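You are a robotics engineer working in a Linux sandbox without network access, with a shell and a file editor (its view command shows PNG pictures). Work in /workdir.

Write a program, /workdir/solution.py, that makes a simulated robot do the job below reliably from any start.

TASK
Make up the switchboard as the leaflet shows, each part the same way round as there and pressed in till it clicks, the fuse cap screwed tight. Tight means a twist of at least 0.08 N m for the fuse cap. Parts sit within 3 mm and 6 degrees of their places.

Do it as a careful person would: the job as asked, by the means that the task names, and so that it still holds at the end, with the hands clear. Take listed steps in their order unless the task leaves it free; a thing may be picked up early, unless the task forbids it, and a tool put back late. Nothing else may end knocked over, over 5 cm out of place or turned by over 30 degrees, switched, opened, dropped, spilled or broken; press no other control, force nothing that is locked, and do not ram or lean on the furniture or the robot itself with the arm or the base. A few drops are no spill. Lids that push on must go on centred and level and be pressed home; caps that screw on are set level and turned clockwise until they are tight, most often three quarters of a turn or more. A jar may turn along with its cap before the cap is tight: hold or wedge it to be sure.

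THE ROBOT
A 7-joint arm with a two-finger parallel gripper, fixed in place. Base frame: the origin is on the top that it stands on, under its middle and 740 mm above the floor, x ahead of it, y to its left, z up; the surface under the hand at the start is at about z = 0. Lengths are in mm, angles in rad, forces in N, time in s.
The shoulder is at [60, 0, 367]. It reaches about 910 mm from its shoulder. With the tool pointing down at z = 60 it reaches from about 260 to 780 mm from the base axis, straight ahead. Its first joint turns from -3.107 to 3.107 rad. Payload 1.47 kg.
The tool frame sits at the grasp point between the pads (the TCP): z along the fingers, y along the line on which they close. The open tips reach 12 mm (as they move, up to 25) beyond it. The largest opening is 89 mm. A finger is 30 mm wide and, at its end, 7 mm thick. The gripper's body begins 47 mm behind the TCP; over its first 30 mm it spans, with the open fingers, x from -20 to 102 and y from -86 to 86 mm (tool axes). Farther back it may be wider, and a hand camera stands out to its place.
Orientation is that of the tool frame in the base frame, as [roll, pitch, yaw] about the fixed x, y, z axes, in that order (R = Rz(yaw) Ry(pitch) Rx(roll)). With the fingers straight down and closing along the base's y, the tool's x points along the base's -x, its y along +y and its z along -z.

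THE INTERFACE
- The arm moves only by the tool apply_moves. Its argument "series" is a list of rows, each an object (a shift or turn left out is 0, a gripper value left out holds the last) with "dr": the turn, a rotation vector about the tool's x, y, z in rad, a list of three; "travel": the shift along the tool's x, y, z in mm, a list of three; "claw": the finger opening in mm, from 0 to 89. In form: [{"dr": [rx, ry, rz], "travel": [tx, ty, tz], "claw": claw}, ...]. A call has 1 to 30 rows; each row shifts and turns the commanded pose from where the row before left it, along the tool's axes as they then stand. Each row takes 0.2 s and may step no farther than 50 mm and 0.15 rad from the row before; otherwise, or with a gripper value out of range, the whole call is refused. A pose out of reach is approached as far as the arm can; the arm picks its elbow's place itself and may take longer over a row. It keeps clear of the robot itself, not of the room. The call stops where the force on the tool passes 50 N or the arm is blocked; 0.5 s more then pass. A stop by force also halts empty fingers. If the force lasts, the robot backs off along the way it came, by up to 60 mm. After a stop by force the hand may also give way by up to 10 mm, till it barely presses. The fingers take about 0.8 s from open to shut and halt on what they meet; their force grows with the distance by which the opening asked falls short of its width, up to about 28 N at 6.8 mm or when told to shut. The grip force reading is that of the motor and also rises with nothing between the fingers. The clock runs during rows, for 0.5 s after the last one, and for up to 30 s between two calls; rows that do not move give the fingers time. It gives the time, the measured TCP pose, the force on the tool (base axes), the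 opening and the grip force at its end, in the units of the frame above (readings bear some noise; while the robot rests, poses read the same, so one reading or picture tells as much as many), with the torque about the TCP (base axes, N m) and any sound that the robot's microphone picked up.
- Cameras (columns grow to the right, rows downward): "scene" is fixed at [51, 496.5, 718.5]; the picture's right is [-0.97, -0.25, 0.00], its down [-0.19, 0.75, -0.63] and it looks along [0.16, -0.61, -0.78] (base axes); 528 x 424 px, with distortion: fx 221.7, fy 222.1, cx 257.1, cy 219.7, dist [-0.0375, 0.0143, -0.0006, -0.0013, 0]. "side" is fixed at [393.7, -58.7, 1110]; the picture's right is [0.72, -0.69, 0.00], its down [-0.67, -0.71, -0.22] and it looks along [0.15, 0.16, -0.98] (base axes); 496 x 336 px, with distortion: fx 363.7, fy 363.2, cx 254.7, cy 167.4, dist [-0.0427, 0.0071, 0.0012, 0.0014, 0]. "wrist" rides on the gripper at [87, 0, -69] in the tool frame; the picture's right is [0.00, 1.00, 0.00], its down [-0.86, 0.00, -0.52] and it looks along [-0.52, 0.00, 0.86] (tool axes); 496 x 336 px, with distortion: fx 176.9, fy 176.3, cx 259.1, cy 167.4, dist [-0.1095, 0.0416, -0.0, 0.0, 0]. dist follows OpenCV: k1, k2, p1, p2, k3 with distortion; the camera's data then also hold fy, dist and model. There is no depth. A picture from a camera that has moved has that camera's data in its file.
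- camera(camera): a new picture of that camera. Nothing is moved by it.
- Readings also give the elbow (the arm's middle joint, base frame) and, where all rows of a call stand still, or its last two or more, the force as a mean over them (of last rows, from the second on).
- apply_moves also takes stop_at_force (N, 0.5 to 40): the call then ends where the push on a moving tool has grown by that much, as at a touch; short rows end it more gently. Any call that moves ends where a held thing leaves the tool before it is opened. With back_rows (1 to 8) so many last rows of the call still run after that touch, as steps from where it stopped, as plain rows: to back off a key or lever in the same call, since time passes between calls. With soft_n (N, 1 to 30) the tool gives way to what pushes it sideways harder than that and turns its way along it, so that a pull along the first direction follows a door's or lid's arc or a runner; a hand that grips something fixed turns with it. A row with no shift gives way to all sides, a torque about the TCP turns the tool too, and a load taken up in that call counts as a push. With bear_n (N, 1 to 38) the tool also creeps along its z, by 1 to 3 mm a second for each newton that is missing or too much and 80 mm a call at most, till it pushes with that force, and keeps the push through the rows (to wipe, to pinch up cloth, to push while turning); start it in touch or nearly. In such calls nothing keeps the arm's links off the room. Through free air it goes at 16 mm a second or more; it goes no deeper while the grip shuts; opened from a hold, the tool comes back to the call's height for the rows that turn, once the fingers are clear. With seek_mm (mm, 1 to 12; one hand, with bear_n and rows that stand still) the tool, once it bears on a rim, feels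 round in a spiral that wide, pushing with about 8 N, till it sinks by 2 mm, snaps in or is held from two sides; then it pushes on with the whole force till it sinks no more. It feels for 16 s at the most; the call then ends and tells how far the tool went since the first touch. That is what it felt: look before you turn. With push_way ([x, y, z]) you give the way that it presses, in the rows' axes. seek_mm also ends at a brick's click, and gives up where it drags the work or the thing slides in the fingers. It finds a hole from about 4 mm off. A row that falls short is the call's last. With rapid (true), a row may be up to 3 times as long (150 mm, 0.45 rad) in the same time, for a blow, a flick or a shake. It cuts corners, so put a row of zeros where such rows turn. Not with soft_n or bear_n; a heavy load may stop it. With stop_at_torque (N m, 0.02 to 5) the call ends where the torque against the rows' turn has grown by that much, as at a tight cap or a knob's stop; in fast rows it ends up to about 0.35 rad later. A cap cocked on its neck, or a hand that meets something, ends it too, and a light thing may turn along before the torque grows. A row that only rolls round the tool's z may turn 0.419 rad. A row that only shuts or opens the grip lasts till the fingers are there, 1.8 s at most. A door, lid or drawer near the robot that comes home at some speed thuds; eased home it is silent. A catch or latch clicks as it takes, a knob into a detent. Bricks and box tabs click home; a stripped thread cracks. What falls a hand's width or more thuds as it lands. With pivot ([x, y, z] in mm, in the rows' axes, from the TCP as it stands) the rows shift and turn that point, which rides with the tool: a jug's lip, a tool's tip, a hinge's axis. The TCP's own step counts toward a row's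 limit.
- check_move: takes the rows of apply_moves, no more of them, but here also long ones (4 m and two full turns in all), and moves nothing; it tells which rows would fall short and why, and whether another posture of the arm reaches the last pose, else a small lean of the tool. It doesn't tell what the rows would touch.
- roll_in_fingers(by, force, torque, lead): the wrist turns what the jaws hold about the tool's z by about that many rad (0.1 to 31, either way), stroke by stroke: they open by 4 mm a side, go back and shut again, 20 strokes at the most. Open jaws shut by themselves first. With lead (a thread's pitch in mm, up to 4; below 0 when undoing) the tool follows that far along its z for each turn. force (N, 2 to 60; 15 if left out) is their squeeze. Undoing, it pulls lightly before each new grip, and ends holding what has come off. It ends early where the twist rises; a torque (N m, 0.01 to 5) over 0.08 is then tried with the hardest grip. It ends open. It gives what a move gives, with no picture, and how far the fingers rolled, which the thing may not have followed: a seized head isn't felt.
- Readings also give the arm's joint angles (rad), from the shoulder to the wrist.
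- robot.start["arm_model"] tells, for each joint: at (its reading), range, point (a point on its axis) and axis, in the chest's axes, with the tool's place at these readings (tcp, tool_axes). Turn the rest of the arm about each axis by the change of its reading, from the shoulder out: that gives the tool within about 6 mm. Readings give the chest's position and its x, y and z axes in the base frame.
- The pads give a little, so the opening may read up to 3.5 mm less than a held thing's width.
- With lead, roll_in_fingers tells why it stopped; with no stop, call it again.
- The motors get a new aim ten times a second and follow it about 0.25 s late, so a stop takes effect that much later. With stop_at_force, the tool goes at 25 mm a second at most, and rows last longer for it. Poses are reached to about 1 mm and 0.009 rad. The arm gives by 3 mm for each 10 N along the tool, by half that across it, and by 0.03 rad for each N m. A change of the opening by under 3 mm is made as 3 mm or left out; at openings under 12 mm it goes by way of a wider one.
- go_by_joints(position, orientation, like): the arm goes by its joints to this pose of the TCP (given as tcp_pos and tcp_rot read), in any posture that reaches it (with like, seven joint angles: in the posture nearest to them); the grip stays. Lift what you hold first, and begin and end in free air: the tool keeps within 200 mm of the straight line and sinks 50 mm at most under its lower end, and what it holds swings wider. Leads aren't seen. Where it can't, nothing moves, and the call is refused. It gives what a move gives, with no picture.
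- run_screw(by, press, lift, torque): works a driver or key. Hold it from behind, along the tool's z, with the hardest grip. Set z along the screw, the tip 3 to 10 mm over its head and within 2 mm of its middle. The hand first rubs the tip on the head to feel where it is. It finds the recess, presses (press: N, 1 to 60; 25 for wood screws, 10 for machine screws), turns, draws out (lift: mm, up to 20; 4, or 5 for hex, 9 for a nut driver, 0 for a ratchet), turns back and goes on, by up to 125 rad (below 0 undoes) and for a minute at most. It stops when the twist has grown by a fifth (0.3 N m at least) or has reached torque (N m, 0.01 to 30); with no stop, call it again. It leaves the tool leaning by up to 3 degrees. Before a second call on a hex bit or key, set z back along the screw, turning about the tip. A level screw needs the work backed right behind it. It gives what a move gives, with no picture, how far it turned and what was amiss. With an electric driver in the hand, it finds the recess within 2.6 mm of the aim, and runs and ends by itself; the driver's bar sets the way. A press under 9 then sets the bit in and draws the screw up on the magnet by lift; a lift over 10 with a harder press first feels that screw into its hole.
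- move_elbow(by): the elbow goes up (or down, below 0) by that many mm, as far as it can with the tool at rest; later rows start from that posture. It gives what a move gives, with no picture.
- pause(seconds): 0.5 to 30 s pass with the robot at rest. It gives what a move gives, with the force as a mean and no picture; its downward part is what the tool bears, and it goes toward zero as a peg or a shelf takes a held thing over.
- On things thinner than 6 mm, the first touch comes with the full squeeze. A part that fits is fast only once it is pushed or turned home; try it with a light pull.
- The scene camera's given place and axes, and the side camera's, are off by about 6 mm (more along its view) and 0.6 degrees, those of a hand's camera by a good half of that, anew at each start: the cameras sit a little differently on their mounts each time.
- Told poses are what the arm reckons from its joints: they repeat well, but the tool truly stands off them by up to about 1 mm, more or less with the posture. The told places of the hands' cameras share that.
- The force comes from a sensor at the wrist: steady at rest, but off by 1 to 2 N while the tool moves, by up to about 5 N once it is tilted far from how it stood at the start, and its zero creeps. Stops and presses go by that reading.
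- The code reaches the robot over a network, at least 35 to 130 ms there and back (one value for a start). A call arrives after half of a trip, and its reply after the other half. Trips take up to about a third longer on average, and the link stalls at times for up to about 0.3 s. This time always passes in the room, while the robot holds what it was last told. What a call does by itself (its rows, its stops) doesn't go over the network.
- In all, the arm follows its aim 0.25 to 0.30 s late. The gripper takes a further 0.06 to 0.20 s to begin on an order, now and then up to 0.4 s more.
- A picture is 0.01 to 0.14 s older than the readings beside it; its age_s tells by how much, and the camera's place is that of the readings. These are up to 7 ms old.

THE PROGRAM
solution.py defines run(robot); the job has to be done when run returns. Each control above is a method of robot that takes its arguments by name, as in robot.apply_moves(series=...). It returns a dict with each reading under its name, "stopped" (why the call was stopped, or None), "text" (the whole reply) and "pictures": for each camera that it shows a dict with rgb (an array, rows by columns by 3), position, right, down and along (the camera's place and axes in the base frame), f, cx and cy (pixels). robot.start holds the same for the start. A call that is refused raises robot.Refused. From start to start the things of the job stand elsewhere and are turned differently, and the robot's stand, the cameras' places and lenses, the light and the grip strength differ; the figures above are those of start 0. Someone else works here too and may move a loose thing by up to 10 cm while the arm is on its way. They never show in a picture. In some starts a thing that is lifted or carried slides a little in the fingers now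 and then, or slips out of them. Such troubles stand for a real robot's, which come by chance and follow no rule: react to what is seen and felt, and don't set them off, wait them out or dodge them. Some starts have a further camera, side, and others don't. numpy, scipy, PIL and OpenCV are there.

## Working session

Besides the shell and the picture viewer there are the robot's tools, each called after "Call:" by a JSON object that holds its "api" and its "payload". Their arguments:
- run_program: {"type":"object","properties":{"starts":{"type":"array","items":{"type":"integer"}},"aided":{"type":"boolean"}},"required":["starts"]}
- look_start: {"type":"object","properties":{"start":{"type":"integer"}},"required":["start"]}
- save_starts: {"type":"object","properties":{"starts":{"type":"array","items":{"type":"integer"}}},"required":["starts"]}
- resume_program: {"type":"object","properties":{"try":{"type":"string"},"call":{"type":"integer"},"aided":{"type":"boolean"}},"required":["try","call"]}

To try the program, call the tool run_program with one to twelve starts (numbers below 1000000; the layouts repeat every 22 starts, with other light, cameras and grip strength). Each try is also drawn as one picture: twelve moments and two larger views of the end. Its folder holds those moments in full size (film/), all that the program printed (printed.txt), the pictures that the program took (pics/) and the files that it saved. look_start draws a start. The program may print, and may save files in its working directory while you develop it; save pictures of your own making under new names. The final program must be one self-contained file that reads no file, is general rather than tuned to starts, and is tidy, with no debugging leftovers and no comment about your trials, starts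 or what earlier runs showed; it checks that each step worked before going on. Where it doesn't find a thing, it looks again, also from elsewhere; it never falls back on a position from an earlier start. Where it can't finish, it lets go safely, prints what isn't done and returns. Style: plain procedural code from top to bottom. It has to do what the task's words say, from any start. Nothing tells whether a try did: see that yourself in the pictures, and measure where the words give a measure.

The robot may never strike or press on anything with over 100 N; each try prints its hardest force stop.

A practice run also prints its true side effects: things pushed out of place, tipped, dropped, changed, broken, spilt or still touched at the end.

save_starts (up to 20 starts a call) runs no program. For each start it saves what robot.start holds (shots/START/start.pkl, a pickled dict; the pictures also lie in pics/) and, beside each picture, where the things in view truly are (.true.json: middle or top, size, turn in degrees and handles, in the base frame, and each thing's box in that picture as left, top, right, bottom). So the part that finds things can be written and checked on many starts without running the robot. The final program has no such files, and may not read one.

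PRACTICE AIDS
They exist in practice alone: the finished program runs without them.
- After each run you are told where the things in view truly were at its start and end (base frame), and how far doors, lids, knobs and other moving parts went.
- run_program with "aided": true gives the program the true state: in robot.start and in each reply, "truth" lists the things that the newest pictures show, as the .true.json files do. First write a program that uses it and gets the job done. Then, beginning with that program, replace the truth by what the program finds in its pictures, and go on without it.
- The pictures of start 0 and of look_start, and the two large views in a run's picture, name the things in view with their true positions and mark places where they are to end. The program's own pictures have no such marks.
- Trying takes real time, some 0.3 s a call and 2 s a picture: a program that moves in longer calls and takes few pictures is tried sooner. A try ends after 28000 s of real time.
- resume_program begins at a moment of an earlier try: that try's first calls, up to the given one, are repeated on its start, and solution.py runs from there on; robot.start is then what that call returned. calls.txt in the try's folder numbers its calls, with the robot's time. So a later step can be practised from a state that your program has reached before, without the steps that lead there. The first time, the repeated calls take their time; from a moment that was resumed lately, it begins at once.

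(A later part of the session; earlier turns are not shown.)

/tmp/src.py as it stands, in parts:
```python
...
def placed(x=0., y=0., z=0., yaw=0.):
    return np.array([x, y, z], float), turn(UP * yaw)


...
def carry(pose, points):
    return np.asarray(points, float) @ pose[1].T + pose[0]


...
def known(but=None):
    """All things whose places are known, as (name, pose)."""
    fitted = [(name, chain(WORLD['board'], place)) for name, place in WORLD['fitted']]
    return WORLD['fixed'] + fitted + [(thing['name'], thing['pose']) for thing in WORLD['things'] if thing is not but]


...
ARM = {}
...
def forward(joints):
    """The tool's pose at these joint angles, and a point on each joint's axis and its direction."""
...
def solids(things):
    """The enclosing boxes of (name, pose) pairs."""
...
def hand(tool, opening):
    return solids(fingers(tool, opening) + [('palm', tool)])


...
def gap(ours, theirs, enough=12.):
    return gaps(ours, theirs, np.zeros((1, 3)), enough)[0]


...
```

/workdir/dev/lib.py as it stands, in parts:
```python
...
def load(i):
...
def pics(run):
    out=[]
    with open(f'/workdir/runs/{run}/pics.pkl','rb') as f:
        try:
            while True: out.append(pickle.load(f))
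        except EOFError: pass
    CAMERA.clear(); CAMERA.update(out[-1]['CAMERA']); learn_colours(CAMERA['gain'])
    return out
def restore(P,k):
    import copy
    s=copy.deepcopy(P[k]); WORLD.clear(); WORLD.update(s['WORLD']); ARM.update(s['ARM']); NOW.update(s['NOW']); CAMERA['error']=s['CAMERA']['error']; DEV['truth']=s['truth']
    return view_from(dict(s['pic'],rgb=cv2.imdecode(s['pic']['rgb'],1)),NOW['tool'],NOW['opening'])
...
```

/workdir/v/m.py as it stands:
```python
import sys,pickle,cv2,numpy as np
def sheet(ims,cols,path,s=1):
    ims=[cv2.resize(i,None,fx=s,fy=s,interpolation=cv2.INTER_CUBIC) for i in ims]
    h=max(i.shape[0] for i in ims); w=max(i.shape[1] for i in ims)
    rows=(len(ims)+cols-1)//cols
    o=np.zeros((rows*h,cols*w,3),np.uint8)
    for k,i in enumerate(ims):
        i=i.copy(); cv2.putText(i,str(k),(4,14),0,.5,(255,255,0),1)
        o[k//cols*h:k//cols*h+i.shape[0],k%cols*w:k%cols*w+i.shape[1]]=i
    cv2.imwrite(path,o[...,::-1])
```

```bash
cd /workdir; for s in 34 42 39; do echo "=== $s"; tail -c 2500 runs/022_start$s/log.txt; done
```

```text
=== 34
 [ 0.7 -0.1  0. ] 44.8 of 45.0
fly 1 2 #73 grip 0.49 0.50  [-0.8 -0.5  0.9] [-0.  1.  0.] board 0.79 [0.9 0.9] 0.00 floor 7.5 probe 21.2 True seek 13.8 [-0.7 -1.4] ~4.0/-1,1,2 ~0.8/-1,-0,2 ~0.3/-1,0,4 no click
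thumb 7.5 ~10.2/-2,-0,6 ~9.5/-1,1,9 ~8.8/-2,2,12 ~8.3/-3,3,15 ~4.1/-1,-0,9 ~2.8/-2,0,10 click
thumb lift -0.2
#74      true power switch e[ 0.3 -0.4] yaw 1 tilt 0 foot 43

== 15 face plate t=784.7 real 1839
fly 0 2 #75 fly 0 3 #76 board 0.99 [0.1 0.3] -0.07      true grey grid e[-0.8 -0.1] yaw 0 tilt 0 foot 52
take face plate fit cost 2.4 lean 0 open 38
fly 1 3 #77 face plate play 0 share 0.99
grasp True [0.2 0.3 0.3] 21.3 of 21.5
fly 1 2 #78 grip 0.98 0.98  [-0.2  0.4 -0.8] [ 0. -0.  0.] floor 7.0 probe 7.5 True thumb 1.0 ~3.9/-2,0,6 ~3.8/-3,2,11 ~3.8/-3,3,16 ~3.7/-4,2,18 ~3.0/-6,3,21 click
thumb lift -0.0
#79      true grey grid e[ 0.2 -1.1] yaw 0 tilt 0 foot 52

== 16 fuse t=832.6 real 1925
take fuse fit cost -0.3 lean 0 open 23
fly 1 2 #80 inspect fuse {'fuse': 1.52}
    moved 0.2 0.2° t0 true cartridge fuse e[-0.6 -0.5] yaw -0 tilt 0 foot 12
grasp True [ 0.2  0.1 -0.5] 6.3 of 6.0
fly 1 2 #81 grip 0.37 0.40  [-0.6  0.1  7.9] [-0. -1. -0.] board 0.74 [0.2 0.7] 0.02 floor -1.0 probe 21.7 True seek 0.2 [0.5 0.3] ~1.1/-0,0,2 ~1.0/-2,2,6 no click
#82      true cartridge fuse e[ 0.4 -0.8] yaw -61 tilt 0 foot 56

== 17 knob t=864.0 real 1987
take knob fit cost -0.3 lean 0 open 57
fly 1 2 #83 inspect knob {'knob': 1.76}
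    moved 0.6 5.8° t0
grasp True [ 0.4 -0.6 -0.1] 30.1 of 29.6
fly 1 2 #84 grip 0.43 0.45  [ 0.7  1.  -1.2] [-0. -2.  0.] board 0.75 [-0.4  1. ] -0.02 floor -1.5 probe 7.2 True seek 1.3 [0.4 0.8] thumb 1.8 ~4.6/-2,1,6 ~4.4/-3,2,11 ~3.2/-3,4,14 click
thumb lift 0.2
#85      true fan regulator e[-0.9 -0.3] yaw 0 tilt 0 foot 43

== 18 fuse cap t=904.4 real 2062
fly 1 2 #86 fly 1 2 #87 inspect fuse cap {'fuse cap': 1.73}
    moved 0.3 4.9° t0
take fuse cap stage 0 cost 5.2 lean 36 open 46
fly 0 2 refused [-1.18  0.13 -0.02  2.62 -0.08  0.99 -1.35] [-1.03  0.18  0.    2.72 -0.05  0.88 -0.02] it found no way there; nothing moved
refused [-1.08  0.15 -0.03  2.67 -0.06  0.93 -0.69] [-1.03  0.18  0.    2.72 -0.05  0.88 -0.02] it found no way there; nothing moved
refused [-1.03  0.17 -0.04  2.7  -0.04  0.9  -0.36] [-1.03  0.18  0.    2.72 -0.05  0.88 -0.02] it found no way there; nothing moved
refused [-1.    0.18 -0.04  2.71 -0.04  0.89 -0.19] [-1.03  0.18  0.    2.72 -0.05  0.88 -0.02] it found no way there; nothing moved

END t=925 real 2088
=== 42
-0.3  0.5 -0.2] 44.8 of 45.0
fly 1 2 #95 grip 0.57 0.57  [-0.2  0.4  0.1] [ 0.  1. -0.] board 0.65 [-0.4 -0.1] -0.01 floor 7.5 probe 19.7 True seek 8.3 [-0.  -0.2] ~0.7/-1,0,2 ~0.1/-2,0,4 no click
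thumb 8.3 ~10.6/-1,1,7 ~9.8/-2,1,9 ~9.3/-2,2,12 ~6.4/-2,-0,10 ~4.7/-1,-0,10 ~3.4/-2,-1,12 click
thumb lift 0.4
#96      true power switch e[-0.4  0.2] yaw 1 tilt 0 foot 43

== 14 power switch t=923.9 real 1929
take power switch fit cost 2.3 lean 0 open 62
fly 1 2 #97 inspect power switch {'power switch': 1.67}
    moved 0.4 0.6° t0 true power switch e[-0.5 -0.1] yaw -1 tilt 0 foot 12
grasp True [ 0.3 -0.4  0.1] 44.8 of 45.0
fly 1 2 #98 grip 0.56 0.56  [-1.3  1.   1.1] [-0.  1.  0.] board 0.86 [-0.6  0.2] -0.06 floor 7.5 probe 17.1 False ~7.5/0,1,4 ~4.0/0,1,3 ~0.6/-0,1,5 ~0.4/-1,0,6 ~0.4/-1,0,6 ~0.0/-1,0,8 no click
thumb 7.5 ~10.3/-2,0,7 ~9.9/-4,1,11 ~9.4/-4,0,13 ~8.8/-5,0,16 ~3.9/-2,0,10 click
thumb lift 0.9
#99      true power switch e[-0.2 -0.2] yaw -0 tilt 2 foot 43

== 15 face plate t=971.6 real 2022
fly 0 2 #100 fly 0 3 #101 board 0.98 [0.4 0.1] -0.01      true grey grid e[0.3 0.5] yaw -0 tilt 0 foot 52
take face plate fit cost 2.3 lean 0 open 38
fly 0 1 #102 face plate play 0 share 0.76
grasp True [ 0.8  0.2 -0.3] 21.7 of 21.5
fly 1 2 #103 grip 0.74 0.74  [ 0.4  0.2 -0.9] [0. 0. 0.] floor 10.0 probe 9.9 False thumb 1.8 ~4.6/-2,0,7 ~4.5/-3,-1,11 ~4.4/-5,-0,16 ~4.3/-5,0,21 ~3.4/-6,1,22 click
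thumb lift 0.4
#104      true grey grid e[-0.4 -0.2] yaw -0 tilt 0 foot 52

== 16 fuse t=1022.8 real 2099
take fuse fit cost -0.3 lean 0 open 23
fly 1 2 #105 inspect fuse {'fuse': 1.77}
    moved 0.5 0.0° t0 true cartridge fuse e[0.  0.1] yaw -0 tilt 0 foot 12
grasp True [-0.7 -0.4  0.1] 6.5 of 6.0
fly 1 2 #106 grip 0.17 0.40  [-2.1  0.1 -1.1] [ 0. 11. -0.] board 0.77 [0.6 0.4] -0.20 floor -1.5 probe 21.8 True seek -0.4 [-0.6 -0.8] ~1.0/-1,0,2 ~1.1/-3,-0,7 no click
#107      true cartridge fuse e[-0.1  1. ] yaw 60 tilt 0 foot 56

== 17 knob t=1054.5 real 2157
fly 1 2 refused [ 0.55 -0.16 -0.01  2.66  0.05  0.74  1.07] [1.05 0.09 0.   2.62 0.08 1.03 1.36] it found no way there; nothing moved
refused [ 0.66 -0.04  0.14  2.64  0.07  0.88  1.22] [1.05 0.09 0.   2.62 0.08 1.03 1.36] it found no way there; nothing moved
refused [0.72 0.02 0.2  2.64 0.07 0.95 1.29] [1.05 0.09 0.   2.62 0.08 1.03 1.36] it found no way there; nothing moved
refused [0.75 0.06 0.23 2.63 0.06 0.99 1.34] [1.05 0.09 0.   2.62 0.08 1.03 1.36] it found no way there; nothing moved

END t=1063 real 2165
=== 39
8  0.4] 12.2 of 12.0
fly 1 2 #13 grip 0.75 0.76  [-0.   0.7 -0.4] [ 0. -1.  0.] board 1.00 [ 0.  -0.4] -0.03 floor -1.5 probe 1.5 True ~2.8/-2,2,7 ~2.7/-4,1,12 ~2.7/-5,3,15 ~2.6/-5,2,19 ~1.6/-7,2,22 click
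#14      true neutral bar e[ 1.1 -0.3] yaw 180 tilt 0 foot 16

== 1 earth bar t=93.7 real 227
take earth bar fit cost -0.3 lean 0 open 40
fly 1 2 #15 inspect earth bar {'earth bar': 1.33}
    moved 1.0 0.2° t0 true earth bar e[ 1.7 -1.6] yaw 180 tilt 0 foot 12
grasp True [ 0.2 -0.3 -0.5] 12.2 of 12.0
fly 1 2 #16 grip 0.75 0.74  [-0.1  1.2 -0.2] [0. 0. 0.] board 1.00 [ 0.  -0.8] -0.07 floor -1.5 probe 1.6 True ~2.8/-2,2,6 ~2.7/-5,2,11 ~2.6/-4,2,12 ~2.6/-6,3,16 ~2.3/-7,3,20 ~1.7/-7,3,22 click
#17      true earth bar e[ 0.6 -1. ] yaw -0 tilt 0 foot 16

== 2 grid t=128.4 real 294
fly 0 2 #18 fly 0 3 #19 board 1.00 [ 0.4 -0.5] -0.01     
take grid fit cost -0.2 lean 0 open 60
fly 0 1 #20 grid play 0 share 0.87
grasp True [-0.2  0.3  0.4] 50.2 of 50.0
fly 1 2 [stop: the held thing left the tool; the commanded pose is now the measured one] LOST grid 0.0
hunt grid
fly 0 3 #21 fly 0 3 #22 fly 0 3 #23 closer [-235.  130.   19.]
fly 0 3 #24 fly 0 3 #25 closer [-235.  177.   19.]
fly 0 3 #26 fly 0 3 #27 closer [-36. 148.  19.]
fly 0 3 #28 fly 0 3 #29 closer [-243.   59.   19.]
fly 0 3 #30 fly 0 3 #31 fly 0 3 #32 fly 0 3 #33 fly 0 3 #34 fly 0 3 #35 fly 0 3 #36 fly 0 3 #37 fly 0 3 #38 fly 0 3 #39 fly 0 3 #40 closer [-130.  135.   19.]
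fly 0 3 #41 fly 0 3 #42 closer [-48. 145.  19.]
fly 0 3 #43 fly 0 3 #44 closer [-229.  123.   19.]
fly 0 3 #45 fly 0 3 #46 closer [-184.  183.   19.]
fly 0 3 #47 fly 0 3 #48 fly 0 3 #49 fly 0 3 #50 fly 0 3 #51 fly 0 3 #52 fly 0 3 #53 fly 0 3 #54 fly 0 3 #55 fly 0 3 #56 fly 0 3 #57 closer [-216.  123.   19.]
fly 0 3 #58 fly 0 3 #59 closer [-36. 153.  19.]
fly 0 3 #60 fly 0 3 #61 closer [-171.  130.   22.]
fly 0 3 #62 fly 0 3 #63 closer [-94. 142.  19.]
fly 0 3 #64 fly 0 3 #65 fly 0 3 #66 fly 0 3 refused [ 1.06 -0.2  -0.01  2.49 -0.01  0.85  0.01] [-1.16 -0.73  0.    2.86 -0.    1.21 -0.  ] it found no way there; nothing moved
refused [-0.05 -0.46 -0.01  2.68 -0.    1.03  0.  ] [-1.16 -0.73  0.    2.86 -0.    1.21 -0.  ] it found no way there; nothing moved
refused [-0.59 -0.59 -0.02  2.76 -0.01  1.12  0.01] [-1.16 -0.73  0.    2.86 -0.    1.21 -0.  ] it found no way there; nothing moved
refused [-0.86 -0.66 -0.03  2.81 -0.01  1.17  0.01] [-1.16 -0.73  0.    2.86 -0.    1.21 -0.  ] it found no way there; nothing moved

END t=771 real 1847
```

```bash
cd /workdir; cat > dev/k1.py <<'E'
from lib import *
import pickle
L=[]
with open('/workdir/runs/022_start36/pics.pkl','rb') as f:
    try:
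        while True: L.append(pickle.load(f))
    except EOFError: pass
ims=[cv2.imdecode(p['pic']['rgb'],1) for p in L]
print([np.median(i[305:330,200:320].reshape(-1,3),0) for i in ims])
from PIL import Image
ims.append(np.array(Image.open('/workdir/runs/022_start36/pics/000_wrist.png').convert('RGB')))
sheet(ims,3,'v/a.png')
E
cd /workdir; PYTHONPATH=dev python3 dev/k1.py
```

```text
Traceback (most recent call last):
  File "/workdir/dev/k1.py", line 1, in <module>
    from lib import *
  File "/workdir/dev/lib.py", line 3, in <module>
    sys.path.append('/workdir/dev'); from build import source; open('/tmp/src.py','w').write(source(False)); exec(compile(source(False),'/tmp/src.py','exec')); DEV['file']=sys.stdout
                                                                                                             ~~~~^^^^^^^^^^^^^^^^^^^^^^^^^^^^^^^^^^^^^^^^^^^^^
  File "/tmp/src.py", line 9, in <module>
    import cv2
ModuleNotFoundError: No module named 'cv2'
```

View /workdir/v/a.png

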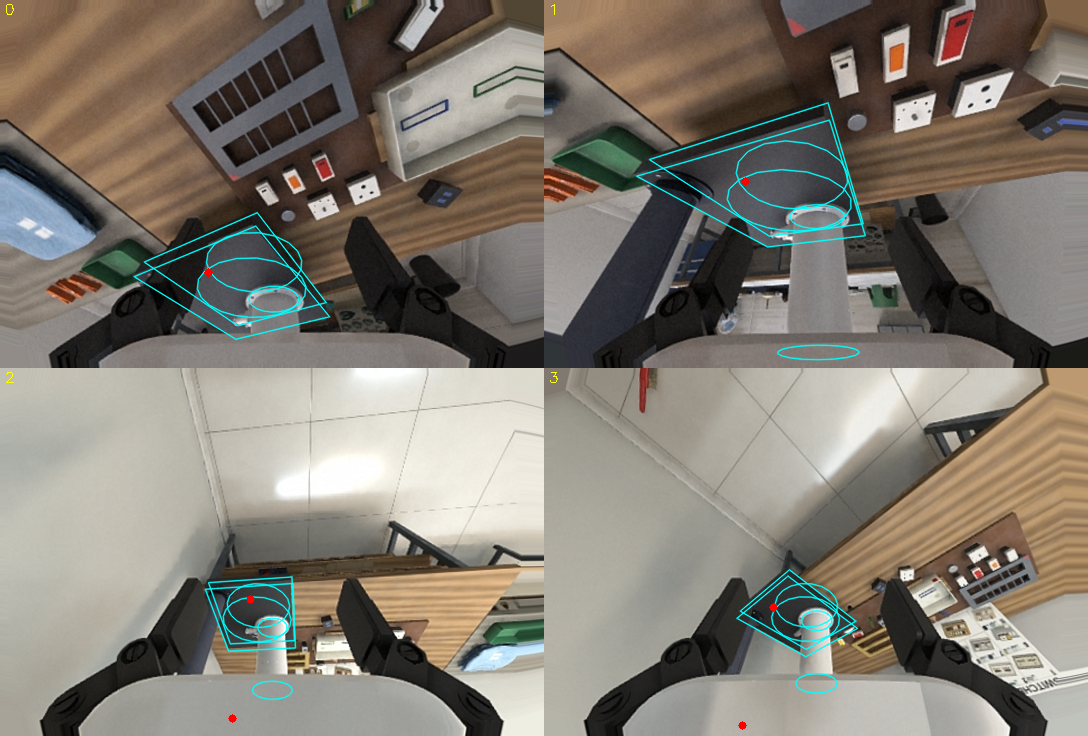

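```bash
cd /workdir; python3 dev/k1.py
```

```text
[array([58., 52., 44.]), array([59., 52., 43.]), array([58., 51., 42.]), array([51., 45., 36.]), array([53., 47., 39.])]
```

View /workdir/v/a.png

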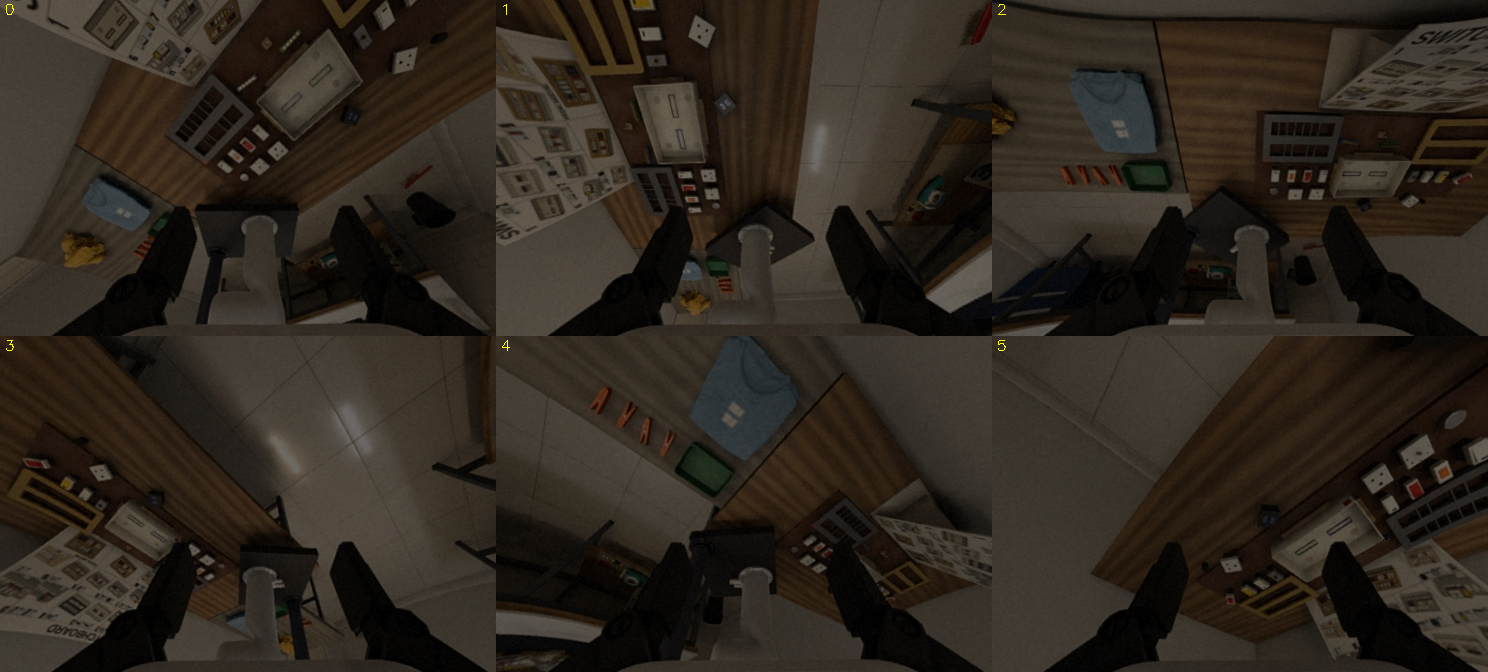

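Call:
{"api": "save_starts", "payload": {"starts": [100,101,102,103,104,105,106,107,108,109,110,111,112,113,114,115,116,117,118,119]}}

```text
shots/100: start.pkl, pics/000_scene.true.json, pics/000_wrist.true.json, pics/000_side.true.json
shots/101: start.pkl, pics/000_scene.true.json, pics/000_wrist.true.json, pics/000_side.true.json
shots/102: start.pkl, pics/000_scene.true.json, pics/000_wrist.true.json, pics/000_side.true.json
shots/103: start.pkl, pics/000_scene.true.json, pics/000_wrist.true.json, pics/000_side.true.json
shots/104: start.pkl, pics/000_scene.true.json, pics/000_wrist.true.json, pics/000_side.true.json
shots/105: start.pkl, pics/000_scene.true.json, pics/000_wrist.true.json, pics/000_side.true.json
shots/106: start.pkl, pics/000_scene.true.json, pics/000_wrist.true.json, pics/000_side.true.json
shots/107: start.pkl, pics/000_scene.true.json, pics/000_wrist.true.json, pics/000_side.true.json
shots/108: start.pkl, pics/000_scene.true.json, pics/000_wrist.true.json, pics/000_side.true.json
shots/109: start.pkl, pics/000_scene.true.json, pics/000_wrist.true.json, pics/000_side.true.json
shots/110: start.pkl, pics/000_scene.true.json, pics/000_wrist.true.json, pics/000_side.true.json
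shots/111: start.pkl, pics/000_scene.true.json, pics/000_wrist.true.json, pics/000_side.true.json
shots/112: start.pkl, pics/000_scene.true.json, pics/000_wrist.true.json, pics/000_side.true.json
shots/113: start.pkl, pics/000_scene.true.json, pics/000_wrist.true.json, pics/000_side.true.json
shots/114: start.pkl, pics/000_scene.true.json, pics/000_wrist.true.json, pics/000_side.true.json
shots/115: start.pkl, pics/000_scene.true.json, pics/000_wrist.true.json, pics/000_side.true.json
shots/116: start.pkl, pics/000_scene.true.json, pics/000_wrist.true.json, pics/000_side.true.json
shots/117: start.pkl, pics/000_scene.true.json, pics/000_wrist.true.json, pics/000_side.true.json
shots/118: start.pkl, pics/000_scene.true.json, pics/000_wrist.true.json, pics/000_side.true.json
shots/119: start.pkl, pics/000_scene.true.json, pics/000_wrist.true.json, pics/000_side.true.json
```

```bash
cd /workdir; grep -h '^camera' runs/0{17,18,19,22}_*/log.txt /dev/null -H | sed 's/log.txt:camera//; s/\[[^]]*\]//' ; grep 'kit match' runs/022*/log.txt | sed 's/log.txt//'
```

```text
runs/017_start0/  [0.75 0.76 0.8 ] 19
runs/017_start14/  [1.03 1.   1.02] 19
runs/018_start1/  [1.01 1.01 1.01] 19
runs/018_start11/  [1.01 0.99 0.96] 19
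runs/018_start13/  [1.2  1.19 1.21] 19
runs/018_start5/  [1.06 1.04 1.02] 19
runs/018_start9/  [1.02 0.99 0.98] 19
runs/019_start22/  [0.92 0.93 1.  ] 19
runs/019_start23/  [0.84 0.83 0.83] 19
runs/019_start25/  [1.09 1.07 1.05] 19
runs/019_start27/  [0.78 0.79 0.82] 19
runs/019_start28/  [1.   0.94 0.92] 19
runs/019_start30/  [0.99 0.98 0.97] 19
runs/019_start33/  [1.03 0.99 0.98] 19
runs/019_start35/  [1.01 1.02 1.03] 19
runs/019_start40/  [1.14 1.03 0.96] 19
runs/019_start43/  [0.93 0.9  0.93] 19
runs/022_start24/  [0.94 0.93 0.95] 19
runs/022_start26/  [0.94 1.03 1.13] 19
runs/022_start32/  [1.07 1.   0.93] 19
runs/022_start35/  [1.01 1.02 1.03] 19
runs/022_start37/  [0.95 0.92 0.93] 19
runs/022_start38/  [0.88 0.87 0.89] 19
runs/022_start39/  [0.93 0.91 0.9 ] 19
runs/022_start41/  [1.02 0.96 0.95] 19
runs/022_start24/:#0 kit match 91.110794
runs/022_start26/:#0 kit match 70.62403
runs/022_start29/:#0 kit match 73.71675
runs/022_start32/:#0 kit match 90.45768
runs/022_start34/:#0 kit match 84.65378
runs/022_start35/:#0 kit match 86.048744
runs/022_start36/:#0 kit match 0
runs/022_start36/:#1 kit match 0
runs/022_start36/:#2 kit match 0
runs/022_start36/:#3 kit match 0
runs/022_start36/:#4 kit match 0
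runs/022_start37/:#0 kit match 80.75128
runs/022_start38/:#0 kit match 74.68941
runs/022_start39/:#0 kit match 49.676723
runs/022_start41/:#0 kit match 80.27398
runs/022_start42/:#0 kit match 82.51548
```

```bash
cd /workdir; cat > dev/k2.py <<'E'
import glob,pickle,numpy as np,cv2,sys
sys.path[:0]=['/workdir/v','/workdir']
from m import sheet
rows=[];ims=[]
for d in sorted(glob.glob('/workdir/shots/*'),key=lambda d:int(d.split('/')[-1])):
    im=cv2.imread(d+'/pics/000_wrist.png')[...,::-1]; c=np.median(im[305:330,200:320].reshape(-1,3),0)
    g=cv2.cvtColor(np.ascontiguousarray(im),cv2.COLOR_RGB2GRAY).astype(float)
    n=(g-cv2.GaussianBlur(g,(0,0),2))[305:330,200:320].std()
    rows.append((int(d.split('/')[-1]),c,np.percentile(g,[5,50,99]),n,im))
for r in sorted(rows,key=lambda r:r[1].mean()): print(r[0],r[1],r[2],'%.1f'%r[3])
rows.sort(key=lambda r:r[1].mean())
sheet([np.ascontiguousarray(r[4]) for r in rows[:6]+rows[-3:]],3,'v/a.png')
E
python3 dev/k2.py
```

```text
36 [47. 41. 34.] [ 4. 38. 81.] 1.8
12 [117. 100.  83.] [ 23. 113. 208.] 5.2
106 [110. 106.  97.] [ 24. 102. 214.] 1.3
111 [119. 105.  93.] [ 26. 106. 213.] 5.6
15 [111. 109. 104.] [ 25. 118. 222.] 1.3
11 [120. 110.  97.] [ 20.  81. 204.] 10.4
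2 [119. 113. 102.] [ 25.   101.   200.45] 0.7
24 [121. 113. 107.] [ 27. 114. 199.] 3.1
29 [128. 115. 100.] [ 27. 107. 205.] 2.8
114 [123. 114. 109.] [ 27. 104. 217.] 3.0
3 [129. 116. 102.] [ 25. 115. 211.] 7.5
112 [127. 116. 104.] [ 21. 110. 186.] 2.3
33 [128. 115. 105.] [ 25. 110. 197.] 1.9
18 [124. 115. 110.] [ 23.  89. 177.] 0.8
19 [124. 123. 118.] [ 25. 105. 193.] 0.9
113 [136. 123. 115.] [ 26. 121. 212.] 1.5
32 [140. 127. 109.] [ 30. 112. 200.] 5.7
7 [144.  125.5 109. ] [ 23. 118. 195.] 2.6
26 [123. 128. 128.] [ 30. 106. 225.] 3.2
17 [135.  127.5 117. ] [ 28. 105. 199.] 9.0
13 [139. 129. 118.] [ 27.75 121.   238.  ] 4.1
28 [139. 128. 119.] [ 30. 127. 213.] 1.8
1 [139. 133. 124.] [ 29. 106. 205.] 1.3
4 [144. 137. 126.] [ 33. 123. 227.] 5.8
100 [156. 134. 117.] [ 32. 136. 242.] 1.8
22 [138. 136. 138.] [ 27.  96. 193.] 7.1
37 [146. 138. 132.] [ 23. 121. 190.] 2.1
104 [146. 141. 134.] [ 29. 133. 207.] 2.2
23 [147. 142. 135.] [ 34. 108. 207.] 2.8
38 [155. 145. 137.] [ 27.  91. 172.] 0.9
115 [155. 145. 137.] [ 34. 119. 230.] 1.3
6 [153. 145. 140.] [ 31. 108. 223.] 7.8
35 [154. 148. 140.] [ 31. 118. 211.] 3.4
34 [156. 151. 139.] [ 37. 154. 255.] 0.9
107 [157. 148. 142.] [ 35. 122. 211.] 7.5
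16 [163. 148. 139.] [ 28. 110. 177.] 0.9
110 [169. 151. 137.] [ 27. 101. 200.] 1.5
119 [176. 156. 141.] [ 32. 111. 212.] 5.6
10 [172. 159. 149.] [ 31.  98. 202.] 0.8
0 [169. 161. 155.] [ 28. 101. 190.] 1.1
25 [173.5 163.  149. ] [ 27. 100. 208.] 19.0
8 [179. 162. 146.] [ 37. 131. 226.] 7.4
27 [166. 162. 159.] [ 28. 104. 184.] 7.6
14 [172. 162. 157.] [ 32. 102. 210.] 3.5
9 [178. 165. 155.] [ 32. 102. 213.] 1.8
109 [177. 165. 159.] [ 30. 102. 194.] 0.8
31 [178. 168. 159.] [ 34. 111. 207.] 0.6
39 [178. 169. 159.] [ 32.  96. 191.] 1.5
116 [190. 171. 156.] [ 34. 108. 216.] 3.6
101 [192. 173. 159.] [ 33. 110. 204.] 0.8
105 [166. 177. 181.] [ 34. 107. 220.] 8.0
103 [196. 175. 155.] [ 37. 117. 228.] 2.7
102 [187. 181. 175.] [ 35. 114. 238.] 1.1
21 [194. 180. 171.] [ 33. 114. 232.] 7.2
20 [189. 180. 178.] [ 37. 112. 217.] 1.5
108 [192. 181. 176.] [ 36. 106. 219.] 1.3
117 [201. 186. 164.] [ 33. 113. 208.] 8.0
5 [200. 185. 171.] [ 40. 130. 232.] 1.9
30 [199. 187. 176.] [ 36. 128. 223.] 1.3
118 [203. 194. 181.] [ 36. 127. 208.] 1.8
```

View /workdir/v/a.png

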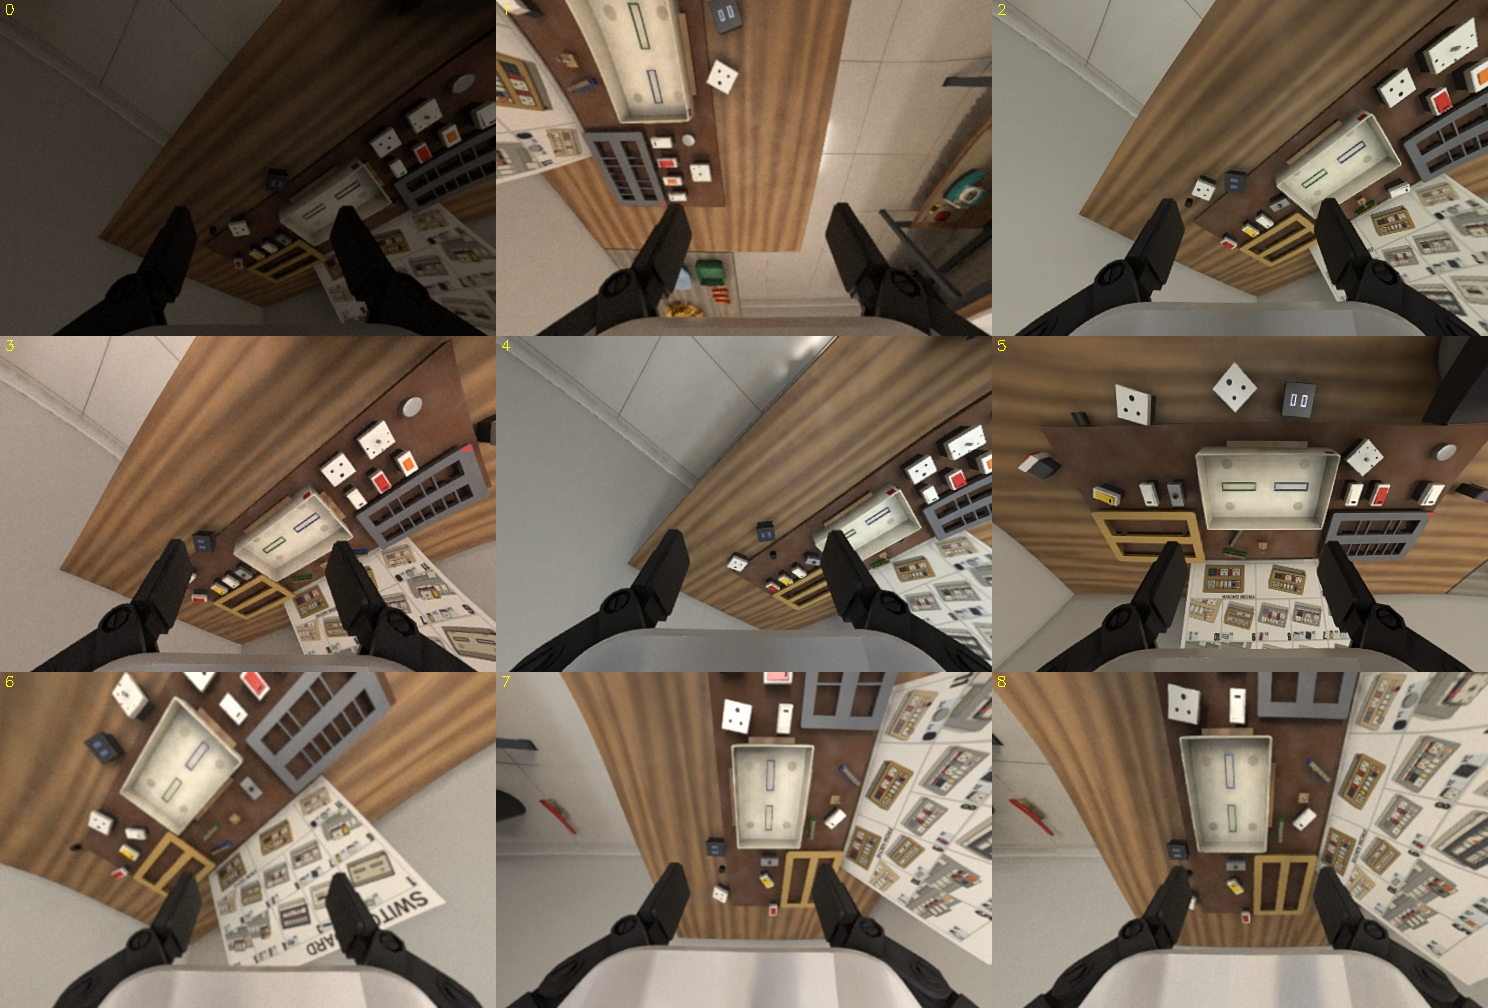

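```bash
cd /workdir; awk '/^== 10 /,0' runs/022_start32/log.txt | head -24 | cut -c1-700; grep -h 'thumb lift' runs/0{18,19,22}_*/log.txt | awk '{print $3}' | sort -n | uniq -c | tr '\n' ';'; echo; grep -h -B1 'thumb lift' runs/0{18,19,22}_*/log.txt | grep -A1 'no click' | grep -v '^--' | cut -c1-260 | head -40
```

```text
== 10 socket t=581.5 real 1508
fly 1 2 #62 fly 0 3 #63 inspect socket {'socket': 1.81}
    moved 0.6 0.2° t0 true socket module e[0.6 1.4] yaw 0 tilt 0 foot 12
take socket stage 0 cost 0.3 lean 18 open 62
fly 2 -0 #64 inspect socket {'socket': 1.78}
    moved 0.3 0.1° t0 true socket module e[0.6 1.5] yaw 0 tilt 0 foot 12
grasp True [ 0.6 -0.1  0.4] 44.8 of 45.0
fly 2 -0 #65 grip 0.50 0.50  [-2.7 -0.2 -0.3] [-1. -4. -1.] set down [ 0.8 -0.1  1.6] stopped in row 6: the force on the tool changed by as much as was asked; the commanded pose now lies on the row's line, as far along as the tool got
#66 inspect socket {'socket': 1.74}
    moved 1.5 0.5° t0 true socket module e[-0.3  2.6] yaw 1 tilt 0 foot 0
take socket fit cost -0.2 lean 0 open 62
fly 0 1 #67 inspect socket {'socket': 1.75, 'charger': 1.35}
    moved 0.7 0.1° t0 true socket module e[-0.2  2.7] yaw 0 tilt 0 foot 0
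grasp True [-0.3 -0.   0.8] 45.2 of 45.0
fly 1 2 #68 grip 0.60 0.59  [ 1.  -0.3 -0.7] [0. 0. 0.] board 0.68 [0.3 0.5] -0.09 floor -1.5 probe 20.9 True seek 1.4 [-0.1 -0.1] ~2.7/-2,0,8 ~2.7/-4,0,11 ~2.5/-4,2,17 ~1.7/-6,-0,21 click
#69      true socket module e[-0.7  1.6] yaw 0 tilt 0 foot 43

== 11 socket t=659.4 real 1658
fly 1 2 #70 fly 0 3 #71 inspect socket {'socket': 1.8, 'charger': 1.46}
    moved 2.1 2.3° t19 true socket module e[-0.6  2.2] yaw -0 tilt 19 foot -2
take socket stage 0 cost 0.4 lean 20 open 62
fly 0 2 #72 inspect socket {'socket': 1.79, 'charger': 1.46}
    moved 0.2 0.2° t19 true socket module e[-0.6  2.2] yaw -0 tilt 19 foot -2
grasp True [0.1 0.4 0.4] 44.8 of 45.0
      1 -1.2;      2 -1.1;      5 -0.8;      1 -0.7;      4 -0.6;      4 -0.5;      7 -0.4;      8 -0.3;      8 -0.2;     12 -0.1;      8 -0.0;     12 0.1;      7 0.2;      7 0.3;      4 0.4;      6 0.5;      2 0.6;      2 0.7;      1 0.8;      1 0.9;      1 1.0;      1 1.5;      1 1.6;      1 5.1;      2 5.2;      1 5.4;      1 5.5;
fly 1 2 #76 grip 0.71 0.71  [-0.  -0.2 -0.6] [0. 0. 0.] floor 7.5 probe 11.6 True seek 8.7 [-7.1  0.2] thumb ~8.8/-3,1,6 ~8.7/-4,1,10 ~8.6/-6,2,15 ~8.6/-5,2,16 ~8.5/-5,2,19 ~8.4/-8,2,24 ~8.4/-8,2,27 no click
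thumb lift 5.4
thumb ~8.9/-2,0,6 ~8.8/-4,1,10 ~8.7/-6,1,15 ~8.6/-7,1,18 ~8.6/-5,1,19 ~8.5/-8,2,24 ~8.4/-9,2,28 ~8.2/-8,1,29 ~8.2/-8,2,32 ~8.1/-10,3,37 no click
thumb lift 5.1
fly 0 2 #78 grip 0.78 0.78 SLID [-0.2  0.2  0.9] [-0.  1.  0.] floor 7.5 probe 9.6 False thumb ~9.1/-2,0,6 ~9.0/-4,1,11 ~8.9/-5,0,15 ~8.6/-5,2,17 ~8.5/-6,1,20 ~8.5/-8,2,25 ~8.5/-7,1,26 no click
thumb lift 5.5
thumb ~8.8/-2,0,6 ~8.7/-2,1,10 ~8.6/-4,2,14 ~8.5/-4,2,18 ~8.4/-5,2,20 ~8.4/-6,1,24 ~8.3/-8,2,28 ~8.3/-7,2,31 ~8.3/-6,2,32 ~8.2/-8,2,37 no click
thumb lift 5.2
fly 1 2 #82 grip 0.74 0.74  [-0.   1.6 -0.5] [ 0.  0. -0.] floor 7.5 probe 12.0 True seek 9.0 [-4.4  0.1] thumb ~8.7/-4,1,12 ~8.6/-3,1,12 ~8.4/-3,1,15 ~8.4/-5,2,20 ~8.3/-7,2,22 ~8.2/-6,2,25 ~8.2/-9,3,30 no click
thumb lift 5.2
thumb ~2.8/-3,-0,8 ~2.7/-3,0,12 ~2.4/-4,0,14 ~2.3/-6,0,20 ~2.3/-7,0,24 ~2.2/-7,-1,28 no click
thumb lift -0.8
thumb -0.1 ~2.8/-3,1,8 ~2.8/-4,2,12 ~2.8/-5,2,17 ~2.7/-6,2,20 ~2.7/-6,1,23 ~2.7/-7,2,27 no click
thumb lift -0.3
thumb 1.8 ~4.7/-3,1,8 ~4.7/-5,2,14 ~4.6/-6,3,18 ~4.6/-7,1,23 ~4.6/-7,2,25 ~4.6/-8,1,30 no click
thumb lift 1.6
thumb 1.8 ~4.7/-3,1,8 ~4.7/-5,1,13 ~4.6/-6,2,18 ~4.6/-7,1,23 ~4.6/-7,2,25 ~4.6/-6,1,29 ~4.5/-8,2,34 ~4.5/-9,3,38 no click
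thumb lift 1.5
thumb 0.9 ~3.8/-3,0,6 ~3.6/-5,0,11 ~2.4/-6,-0,12 ~2.4/-7,0,15 ~2.3/-6,0,18 ~2.3/-7,1,22 ~2.2/-9,2,26 no click
thumb lift -0.8
thumb 1.0 ~3.9/-3,1,8 ~3.8/-5,1,14 ~3.8/-5,2,17 ~3.7/-7,3,23 ~3.7/-7,1,24 ~3.7/-8,3,29 no click
thumb lift 0.7
thumb 0.9 ~3.8/-3,1,8 ~3.7/-2,1,11 ~3.7/-4,2,17 ~3.6/-7,2,22 ~3.6/-8,3,24 ~3.6/-7,2,28 ~3.5/-8,2,33 ~3.5/-8,3,37 no click
thumb lift 0.5
```

```bash
cd /workdir; cat > dev/k3.py <<'E'
from lib import *
for run,j,j0 in (('022_start34',[-1.03,0.18,0,2.72,-0.05,0.88,-0.02],[-1.,0.18,-0.04,2.71,-0.04,0.89,-0.19]),('022_start42',[1.05,0.09,0,2.62,0.08,1.03,1.36],[0.75,0.06,0.23,2.63,0.06,0.99,1.34]),('022_start39',[-1.16,-0.73,0,2.86,0,1.21,0],[-0.86,-0.66,-0.03,2.81,-0.01,1.17,0.01])):
    P=pics(run); restore(P,len(P)-1)
    for q in (j,j0):
        tool,pts,_=forward(np.array(q)); print(run,tool[0].round(),'z',tool[1][:,2].round(2),'x',tool[1][:,0].round(2),'wrist',pts[5].round(),'cam',carry(tool,(87,0,-69)).round())
        print('   ',{n:round(gap(hand(tool,89),solids([(n,p)]),200)) for n,p in known()+[('table',placed())] if gap(hand(tool,89),solids([(n,p)]),200)<70}, [round(gap(hand(tool,89),solids([('stand',placed())])[k:k2],300)) for k,k2 in ((0,1),(1,5),(5,9),(9,13))])
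print(ARM['points'].round(),ARM['limits'])
E
python3 dev/k3.py; grep -i -m3 'refus' runs/022_start34/calls.txt
```

```text
022_start34 [ 144. -154.   88.] z [-0.34  0.49 -0.8 ] x [ 0.46 -0.66 -0.6 ] wrist [ 195. -224.  332.] cam [ 207. -245.   92.]
    {'box': 20, 'mat': 43, 'stand': 28, 'earth bar': 62, 'grid': 17, 'fan regulator': 31, 'charger': 31, 'face plate': 12, 'knob': 35, 'fuse cap': 55, 'table': 67} [28, 50, 97, 300]
022_start34 [ 144. -158.   90.] z [-0.33  0.49 -0.8 ] x [ 0.58 -0.57 -0.59] wrist [ 194. -228.  333.] cam [ 217. -241.   94.]
    {'box': 15, 'mat': 46, 'stand': 22, 'earth bar': 57, 'grid': 8, 'bell push': 65, 'fan regulator': 32, 'charger': 22, 'power switch': 65, 'face plate': 3, 'knob': 37, 'fuse cap': 55, 'table': 67} [22, 59, 98, 300]
022_start42 [156. 195. 129.] z [-0.34 -0.45 -0.83] x [ 0.9  -0.4  -0.15] wrist [205. 254. 376.] cam [258. 191. 173.]
    {'stand': 22} [22, 99, 108, 152]
022_start42 [176. 197. 132.] z [-0.34 -0.39 -0.86] x [ 0.89 -0.43 -0.16] wrist [221. 240. 383.] cam [277. 187. 178.]
    {'stand': 36} [36, 110, 118, 165]
022_start39 [ 140. -184.  247.] z [-0.08  0.18 -0.98] x [ 0.39 -0.9  -0.2 ] wrist [ 130. -160.  504.] cam [ 180. -275.  298.]
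    {} [139, 178, 97, 300]
022_start39 [ 201. -171.  252.] z [-0.11  0.14 -0.98] x [ 0.62 -0.76 -0.18] wrist [ 179. -149.  508.] cam [ 262. -247.  304.]
    {} [148, 189, 118, 300]
[[  60.    0.  367.]
 [  60.    0.  367.]
 [ -34. -138.  608.]
 [   5. -117.  635.]
 [ 278.   97.  579.]
 [ 278.   97.  579.]
 [ 335.  148.  482.]] [[-2.97433  2.97433]
 [-1.94458  1.97949]
 [-2.97433  2.97433]
 [ 0.6      3.07905]
 [-2.97433  2.97433]
 [-1.57806  3.02669]
 [-2.97433  2.97433]]
```

```bash
cd /workdir; awk '/^== 11 /,0' runs/022_start32/log.txt | sed -n '8,24p' | cut -c1-600; grep -B3 -A3 'thumb lift 0.7' runs/0{19,22}*/log.txt | cut -c1-420 | grep -B3 -A3 'no click'; grep 'thumb lift' runs/022_start32/log.txt | tr '\n' ' '
```

```text
fly 0 2 #73 grip 0.60 0.60  [-3.7  0.1  0.4] [-0. -4.  0.] set down [ 0.1 -0.2  2. ] stopped in row 5: the force on the tool changed by as much as was asked; the commanded pose now lies on the row's line, as far along as the tool got
#74 inspect socket {'socket': 1.84, 'charger': 1.45}
    moved 0.2 0.7° t0 true socket module e[-0.3  1.8] yaw 0 tilt 0 foot 0
take socket fit cost -0.1 lean 0 open 62
fly 1 2 #75 inspect socket {'socket': 1.79, 'charger': 1.34}
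    moved 0.8 0.2° t0 true socket module e[0.2 1.4] yaw 0 tilt 0 foot 0
grasp True [ 0.4 -0.6  0.1] 44.8 of 45.0
fly 2 2 #76 grip 0.54 0.55  [-2.1 -0.4  2.1] [ 1. -1. -0.] board 0.66 [0.8 0.7] -0.25 floor -1.5 probe 23.5 True seek 4.0 [ 1.6 -1.7] ~5.3/-3,0,8 ~5.1/-5,1,13 ~4.3/-5,3,16 click
thumb 1.8 ~4.7/-3,1,8 ~4.7/-5,2,14 ~4.6/-6,3,18 ~4.6/-7,1,23 ~4.6/-7,2,25 ~4.6/-8,1,30 no click
thumb lift 1.6
thumb 1.8 ~4.7/-3,1,8 ~4.7/-5,1,13 ~4.6/-6,2,18 ~4.6/-7,1,23 ~4.6/-7,2,25 ~4.6/-6,1,29 ~4.5/-8,2,34 ~4.5/-9,3,38 no click
thumb lift 1.5
take socket fit cost -0.3 lean 1 open 62
fly 0 2 #77 inspect socket {}
hunt socket
fly 0 3 #78 fly 0 3 #79 fly 0 3 #80 closer [-56.  27.  83.]
fly 0 3 #81 fly 0 3 #82 closer [-57.  48.  81.]
--
runs/022_start35/log.txt-grasp True [ 0.4 -0.3  0.1] 44.9 of 45.0
runs/022_start35/log.txt-fly 2 1 #61 grip 0.50 0.66  [-2.4  0.8  2.9] [-1. -3. -1.] board 0.75 [ 0.4 -0.2] -0.25 floor -1.5 probe 24.6 True seek 6.5 [ 2.  -0.3] ~7.6/-4,1,7 ~7.3/-6,1,12 ~7.1/-4,1,13 ~6.5/-6,2,18 ~5.5/-6,2,18 click
runs/022_start35/log.txt-thumb 1.0 ~3.9/-3,1,8 ~3.8/-5,1,14 ~3.8/-5,2,17 ~3.7/-7,3,23 ~3.7/-7,1,24 ~3.7/-8,3,29 no click
runs/022_start35/log.txt:thumb lift 0.7
runs/022_start35/log.txt-thumb 0.9 ~3.8/-3,1,8 ~3.7/-2,1,11 ~3.7/-4,2,17 ~3.6/-7,2,22 ~3.6/-8,3,24 ~3.6/-7,2,28 ~3.5/-8,2,33 ~3.5/-8,3,37 no click
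runs/022_start35/log.txt-thumb lift 0.5
runs/022_start35/log.txt-#62      true socket module e[ 0.6 -0.7] yaw -0 tilt 0 foot 43
thumb lift 0.5 thumb lift 1.6 thumb lift 1.5 
```

```bash
cd /workdir; awk '/^== 11 /,0' runs/022_start32/log.txt | sed -n '22,200p' | cut -c1-260 | grep -v '^fly 0 3 #[0-9]* fly 0 3 #[0-9]* closer' | head -70; grep -oh 'fly [0-9] -[0-9]*' runs/0{19,22}*/log.txt | sort | uniq -c | sort -k4 -n | tr '\n' ';'
```

```text
hunt socket
fly 0 3 #78 fly 0 3 #79 fly 0 3 #80 closer [-56.  27.  83.]
closer [ 72. -48.  24.]
fly 0 3 #85 fly 0 3 #86 fly 0 3 #87 fly 0 3 #88 fly 0 3 #89 fly 0 3 #90 fly 0 3 #91 fly 0 3 #92 fly 0 3 #93 fly 0 3 #94 fly 0 3 #95 closer [198. 317.   7.]
closer [205. 281.   7.]
fly 0 2 #96 closer [ 33. -42.  26.]
fly 0 2 #97 fly 0 3 #98 closer [ 71. -48.  24.]
fly 0 3 #99 fly 0 3 #100 fly 0 3 #101 fly 0 3 #102 fly 0 3 #103 fly 0 3 #104 fly 0 3 #105 fly 0 3 #106 fly 0 3 #107 fly 0 3 #108 fly 0 3 #109 fly 2 -2 #110 fly 0 1 #111 inspect socket {'socket': 1.19, 'power switch': 1.22}
    moved 1.6 19.0° t84
take socket stage 0 cost 0.9 lean 36 open 62
fly 0 -35 #112 inspect socket {}
hunt socket
fly 1 -43 #113 fly 0 2 #114 fly 0 3 #115 fly 0 3 #116 fly 0 3 #117 fly 0 3 #118 fly 0 3 #119 fly 0 3 #120 fly 0 3 #121 fly 0 3 #122 fly 0 3 #123 fly 0 3 #124 closer [208. 318.   7.]
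closer [217. 272.   7.]
fly 0 2 #125 closer [-604.  -63.    7.]
fly 2 -66 #126 fly 0 0 #127 closer [223. 238.   7.]
fly 2 -50 #128 fly 1 0 #129 fly 0 2 #130 fly 0 3 #131 fly 0 3 #132 fly 0 3 #133 fly 0 3 #134 fly 0 3 #135 fly 0 3 #136 fly 0 3 #137 fly 0 3 #138 fly 2 1 #139 inspect socket {'socket': 1.15}
    moved 3.9 0.5° t84
take socket stage 0 cost 1.7 lean 45 open 55
fly 1 -20 [stop: the force on the tool passed its limit at 50 N (the readings are from after the stop); the commanded pose is n] #140 inspect socket {}
hunt socket
fly 0 -28 #141 fly 1 2 #142 fly 0 2 #143 closer [ 32. 180.  19.]
fly 1 2 #144 fly 0 3 #145 fly 2 2 [stop: the force on the tool passed its limit at 50 N (the readings are from after the stop); the commanded pose is n] #146 fly 1 3 #147 inspect socket {}
hunt socket
fly 1 3 #148 fly 0 3 #149 fly 0 3 #150 gone knob
closer [ 90. 160.  19.]
fly 0 3 #155 fly 0 3 #156 fly 0 2 #157 fly 1 2 #158 inspect socket {}
hunt socket
fly 1 2 #159 fly 0 3 #160 fly 0 3 #161 gone knob
closer [158.  22.  19.]
fly 0 3 #168 fly 0 3 #169 fly 0 3 #170 fly 0 3 #171 fly 0 3 #172 fly 0 3 #173 fly 0 3 #174 fly 0 3 #175 fly 0 3 #176 fly 0 3 #177 fly 0 3 #178 fly 2 2 #179 fly 2 1 #180 inspect socket {}
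hunt socket
fly 2 1 #181 fly 0 1 #182 fly 0 2 #183 closer [-237.  305.    7.]
fly 2 2 #184 fly 2 -1 #185 closer [-171.  324.    7.]
fly 0 2 #186 fly 0 -3 #187 closer [-259.  248.    7.]
fly 2 -7 #188 fly 1 2 #189 closer [-185.  280.    7.]
fly 1 2 #190 fly 0 -1 #191 fly 0 2 #192 fly 0 3 #193 fly 0 3 #194 fly 0 3 #195 fly 0 3 #196 fly 0 3 #197 fly 0 3 #198 fly 0 3 #199 fly 0 3 #200 fly 2 2 #201 fly 2 1 #202 inspect socket {}
hunt socket
fly 2 1 #203 fly 0 1 #204 fly 0 1 #205 closer [-236.  322.    7.]
fly 2 1 #206 fly 2 -3 #207 closer [-172.  324.    7.]
fly 0 2 #208 fly 0 -3 #209 closer [-255.  260.    7.]
fly 2 -7 #210 fly 1 2 #211 closer [-193.  282.    7.]
fly 1 2 #212 fly 2 -5 #213 fly 0 2 #214 fly 0 3 #215 fly 0 3 #216 fly 0 3 #217 fly 0 3 #218 fly 0 3 #219 fly 0 3 #220 fly 0 3 #221 fly 0 3 #222 closer [161.  29.  19.]
fly 0 3 #229 fly 0 3 #230 fly 0 3 #231 fly 0 3 #232 fly 0 3 #233 fly 0 3 #234 fly 0 3 #235 fly 0 3 #236 fly 0 3 #237 fly 0 3 #238 fly 0 3 #239 closer [-235.  324.    7.]
fly 2 -8 #240 fly 2 -2 #241 closer [-250.  264.    7.]
fly 2 -3 #242 fly 1 2 #243 closer [158.  26.  19.]
fly 2 0 #244 fly 0 3 #245 closer [187. -30.  19.]
fly 0 3 #246 fly 0 3 #247 fly 1 3 #248 fly 0 3 #249 fly 0 3 #250 fly 0 3 #251 fly 0 3 #252 closer [286.  91.  19.]
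fly 0 3 #259 fly 0 3 #260 
END t=2131 real 3983
      1 fly 2 -66;      1 fly 2 -50;      1 fly 1 -43;      1 fly 0 -35;      1 fly 0 -28;      1 fly 1 -20;      1 fly 2 -12;      3 fly 2 -10;      1 fly 2 -8;      2 fly 2 -7;      3 fly 2 -5;      3 fly 1 -4;      1 fly 1 -3;      2 fly 0 -3;      2 fly 2 -3;      3 fly 2 -2;      1 fly 0 -1;      2 fly 2 -1;      3 fly 2 -0;
```

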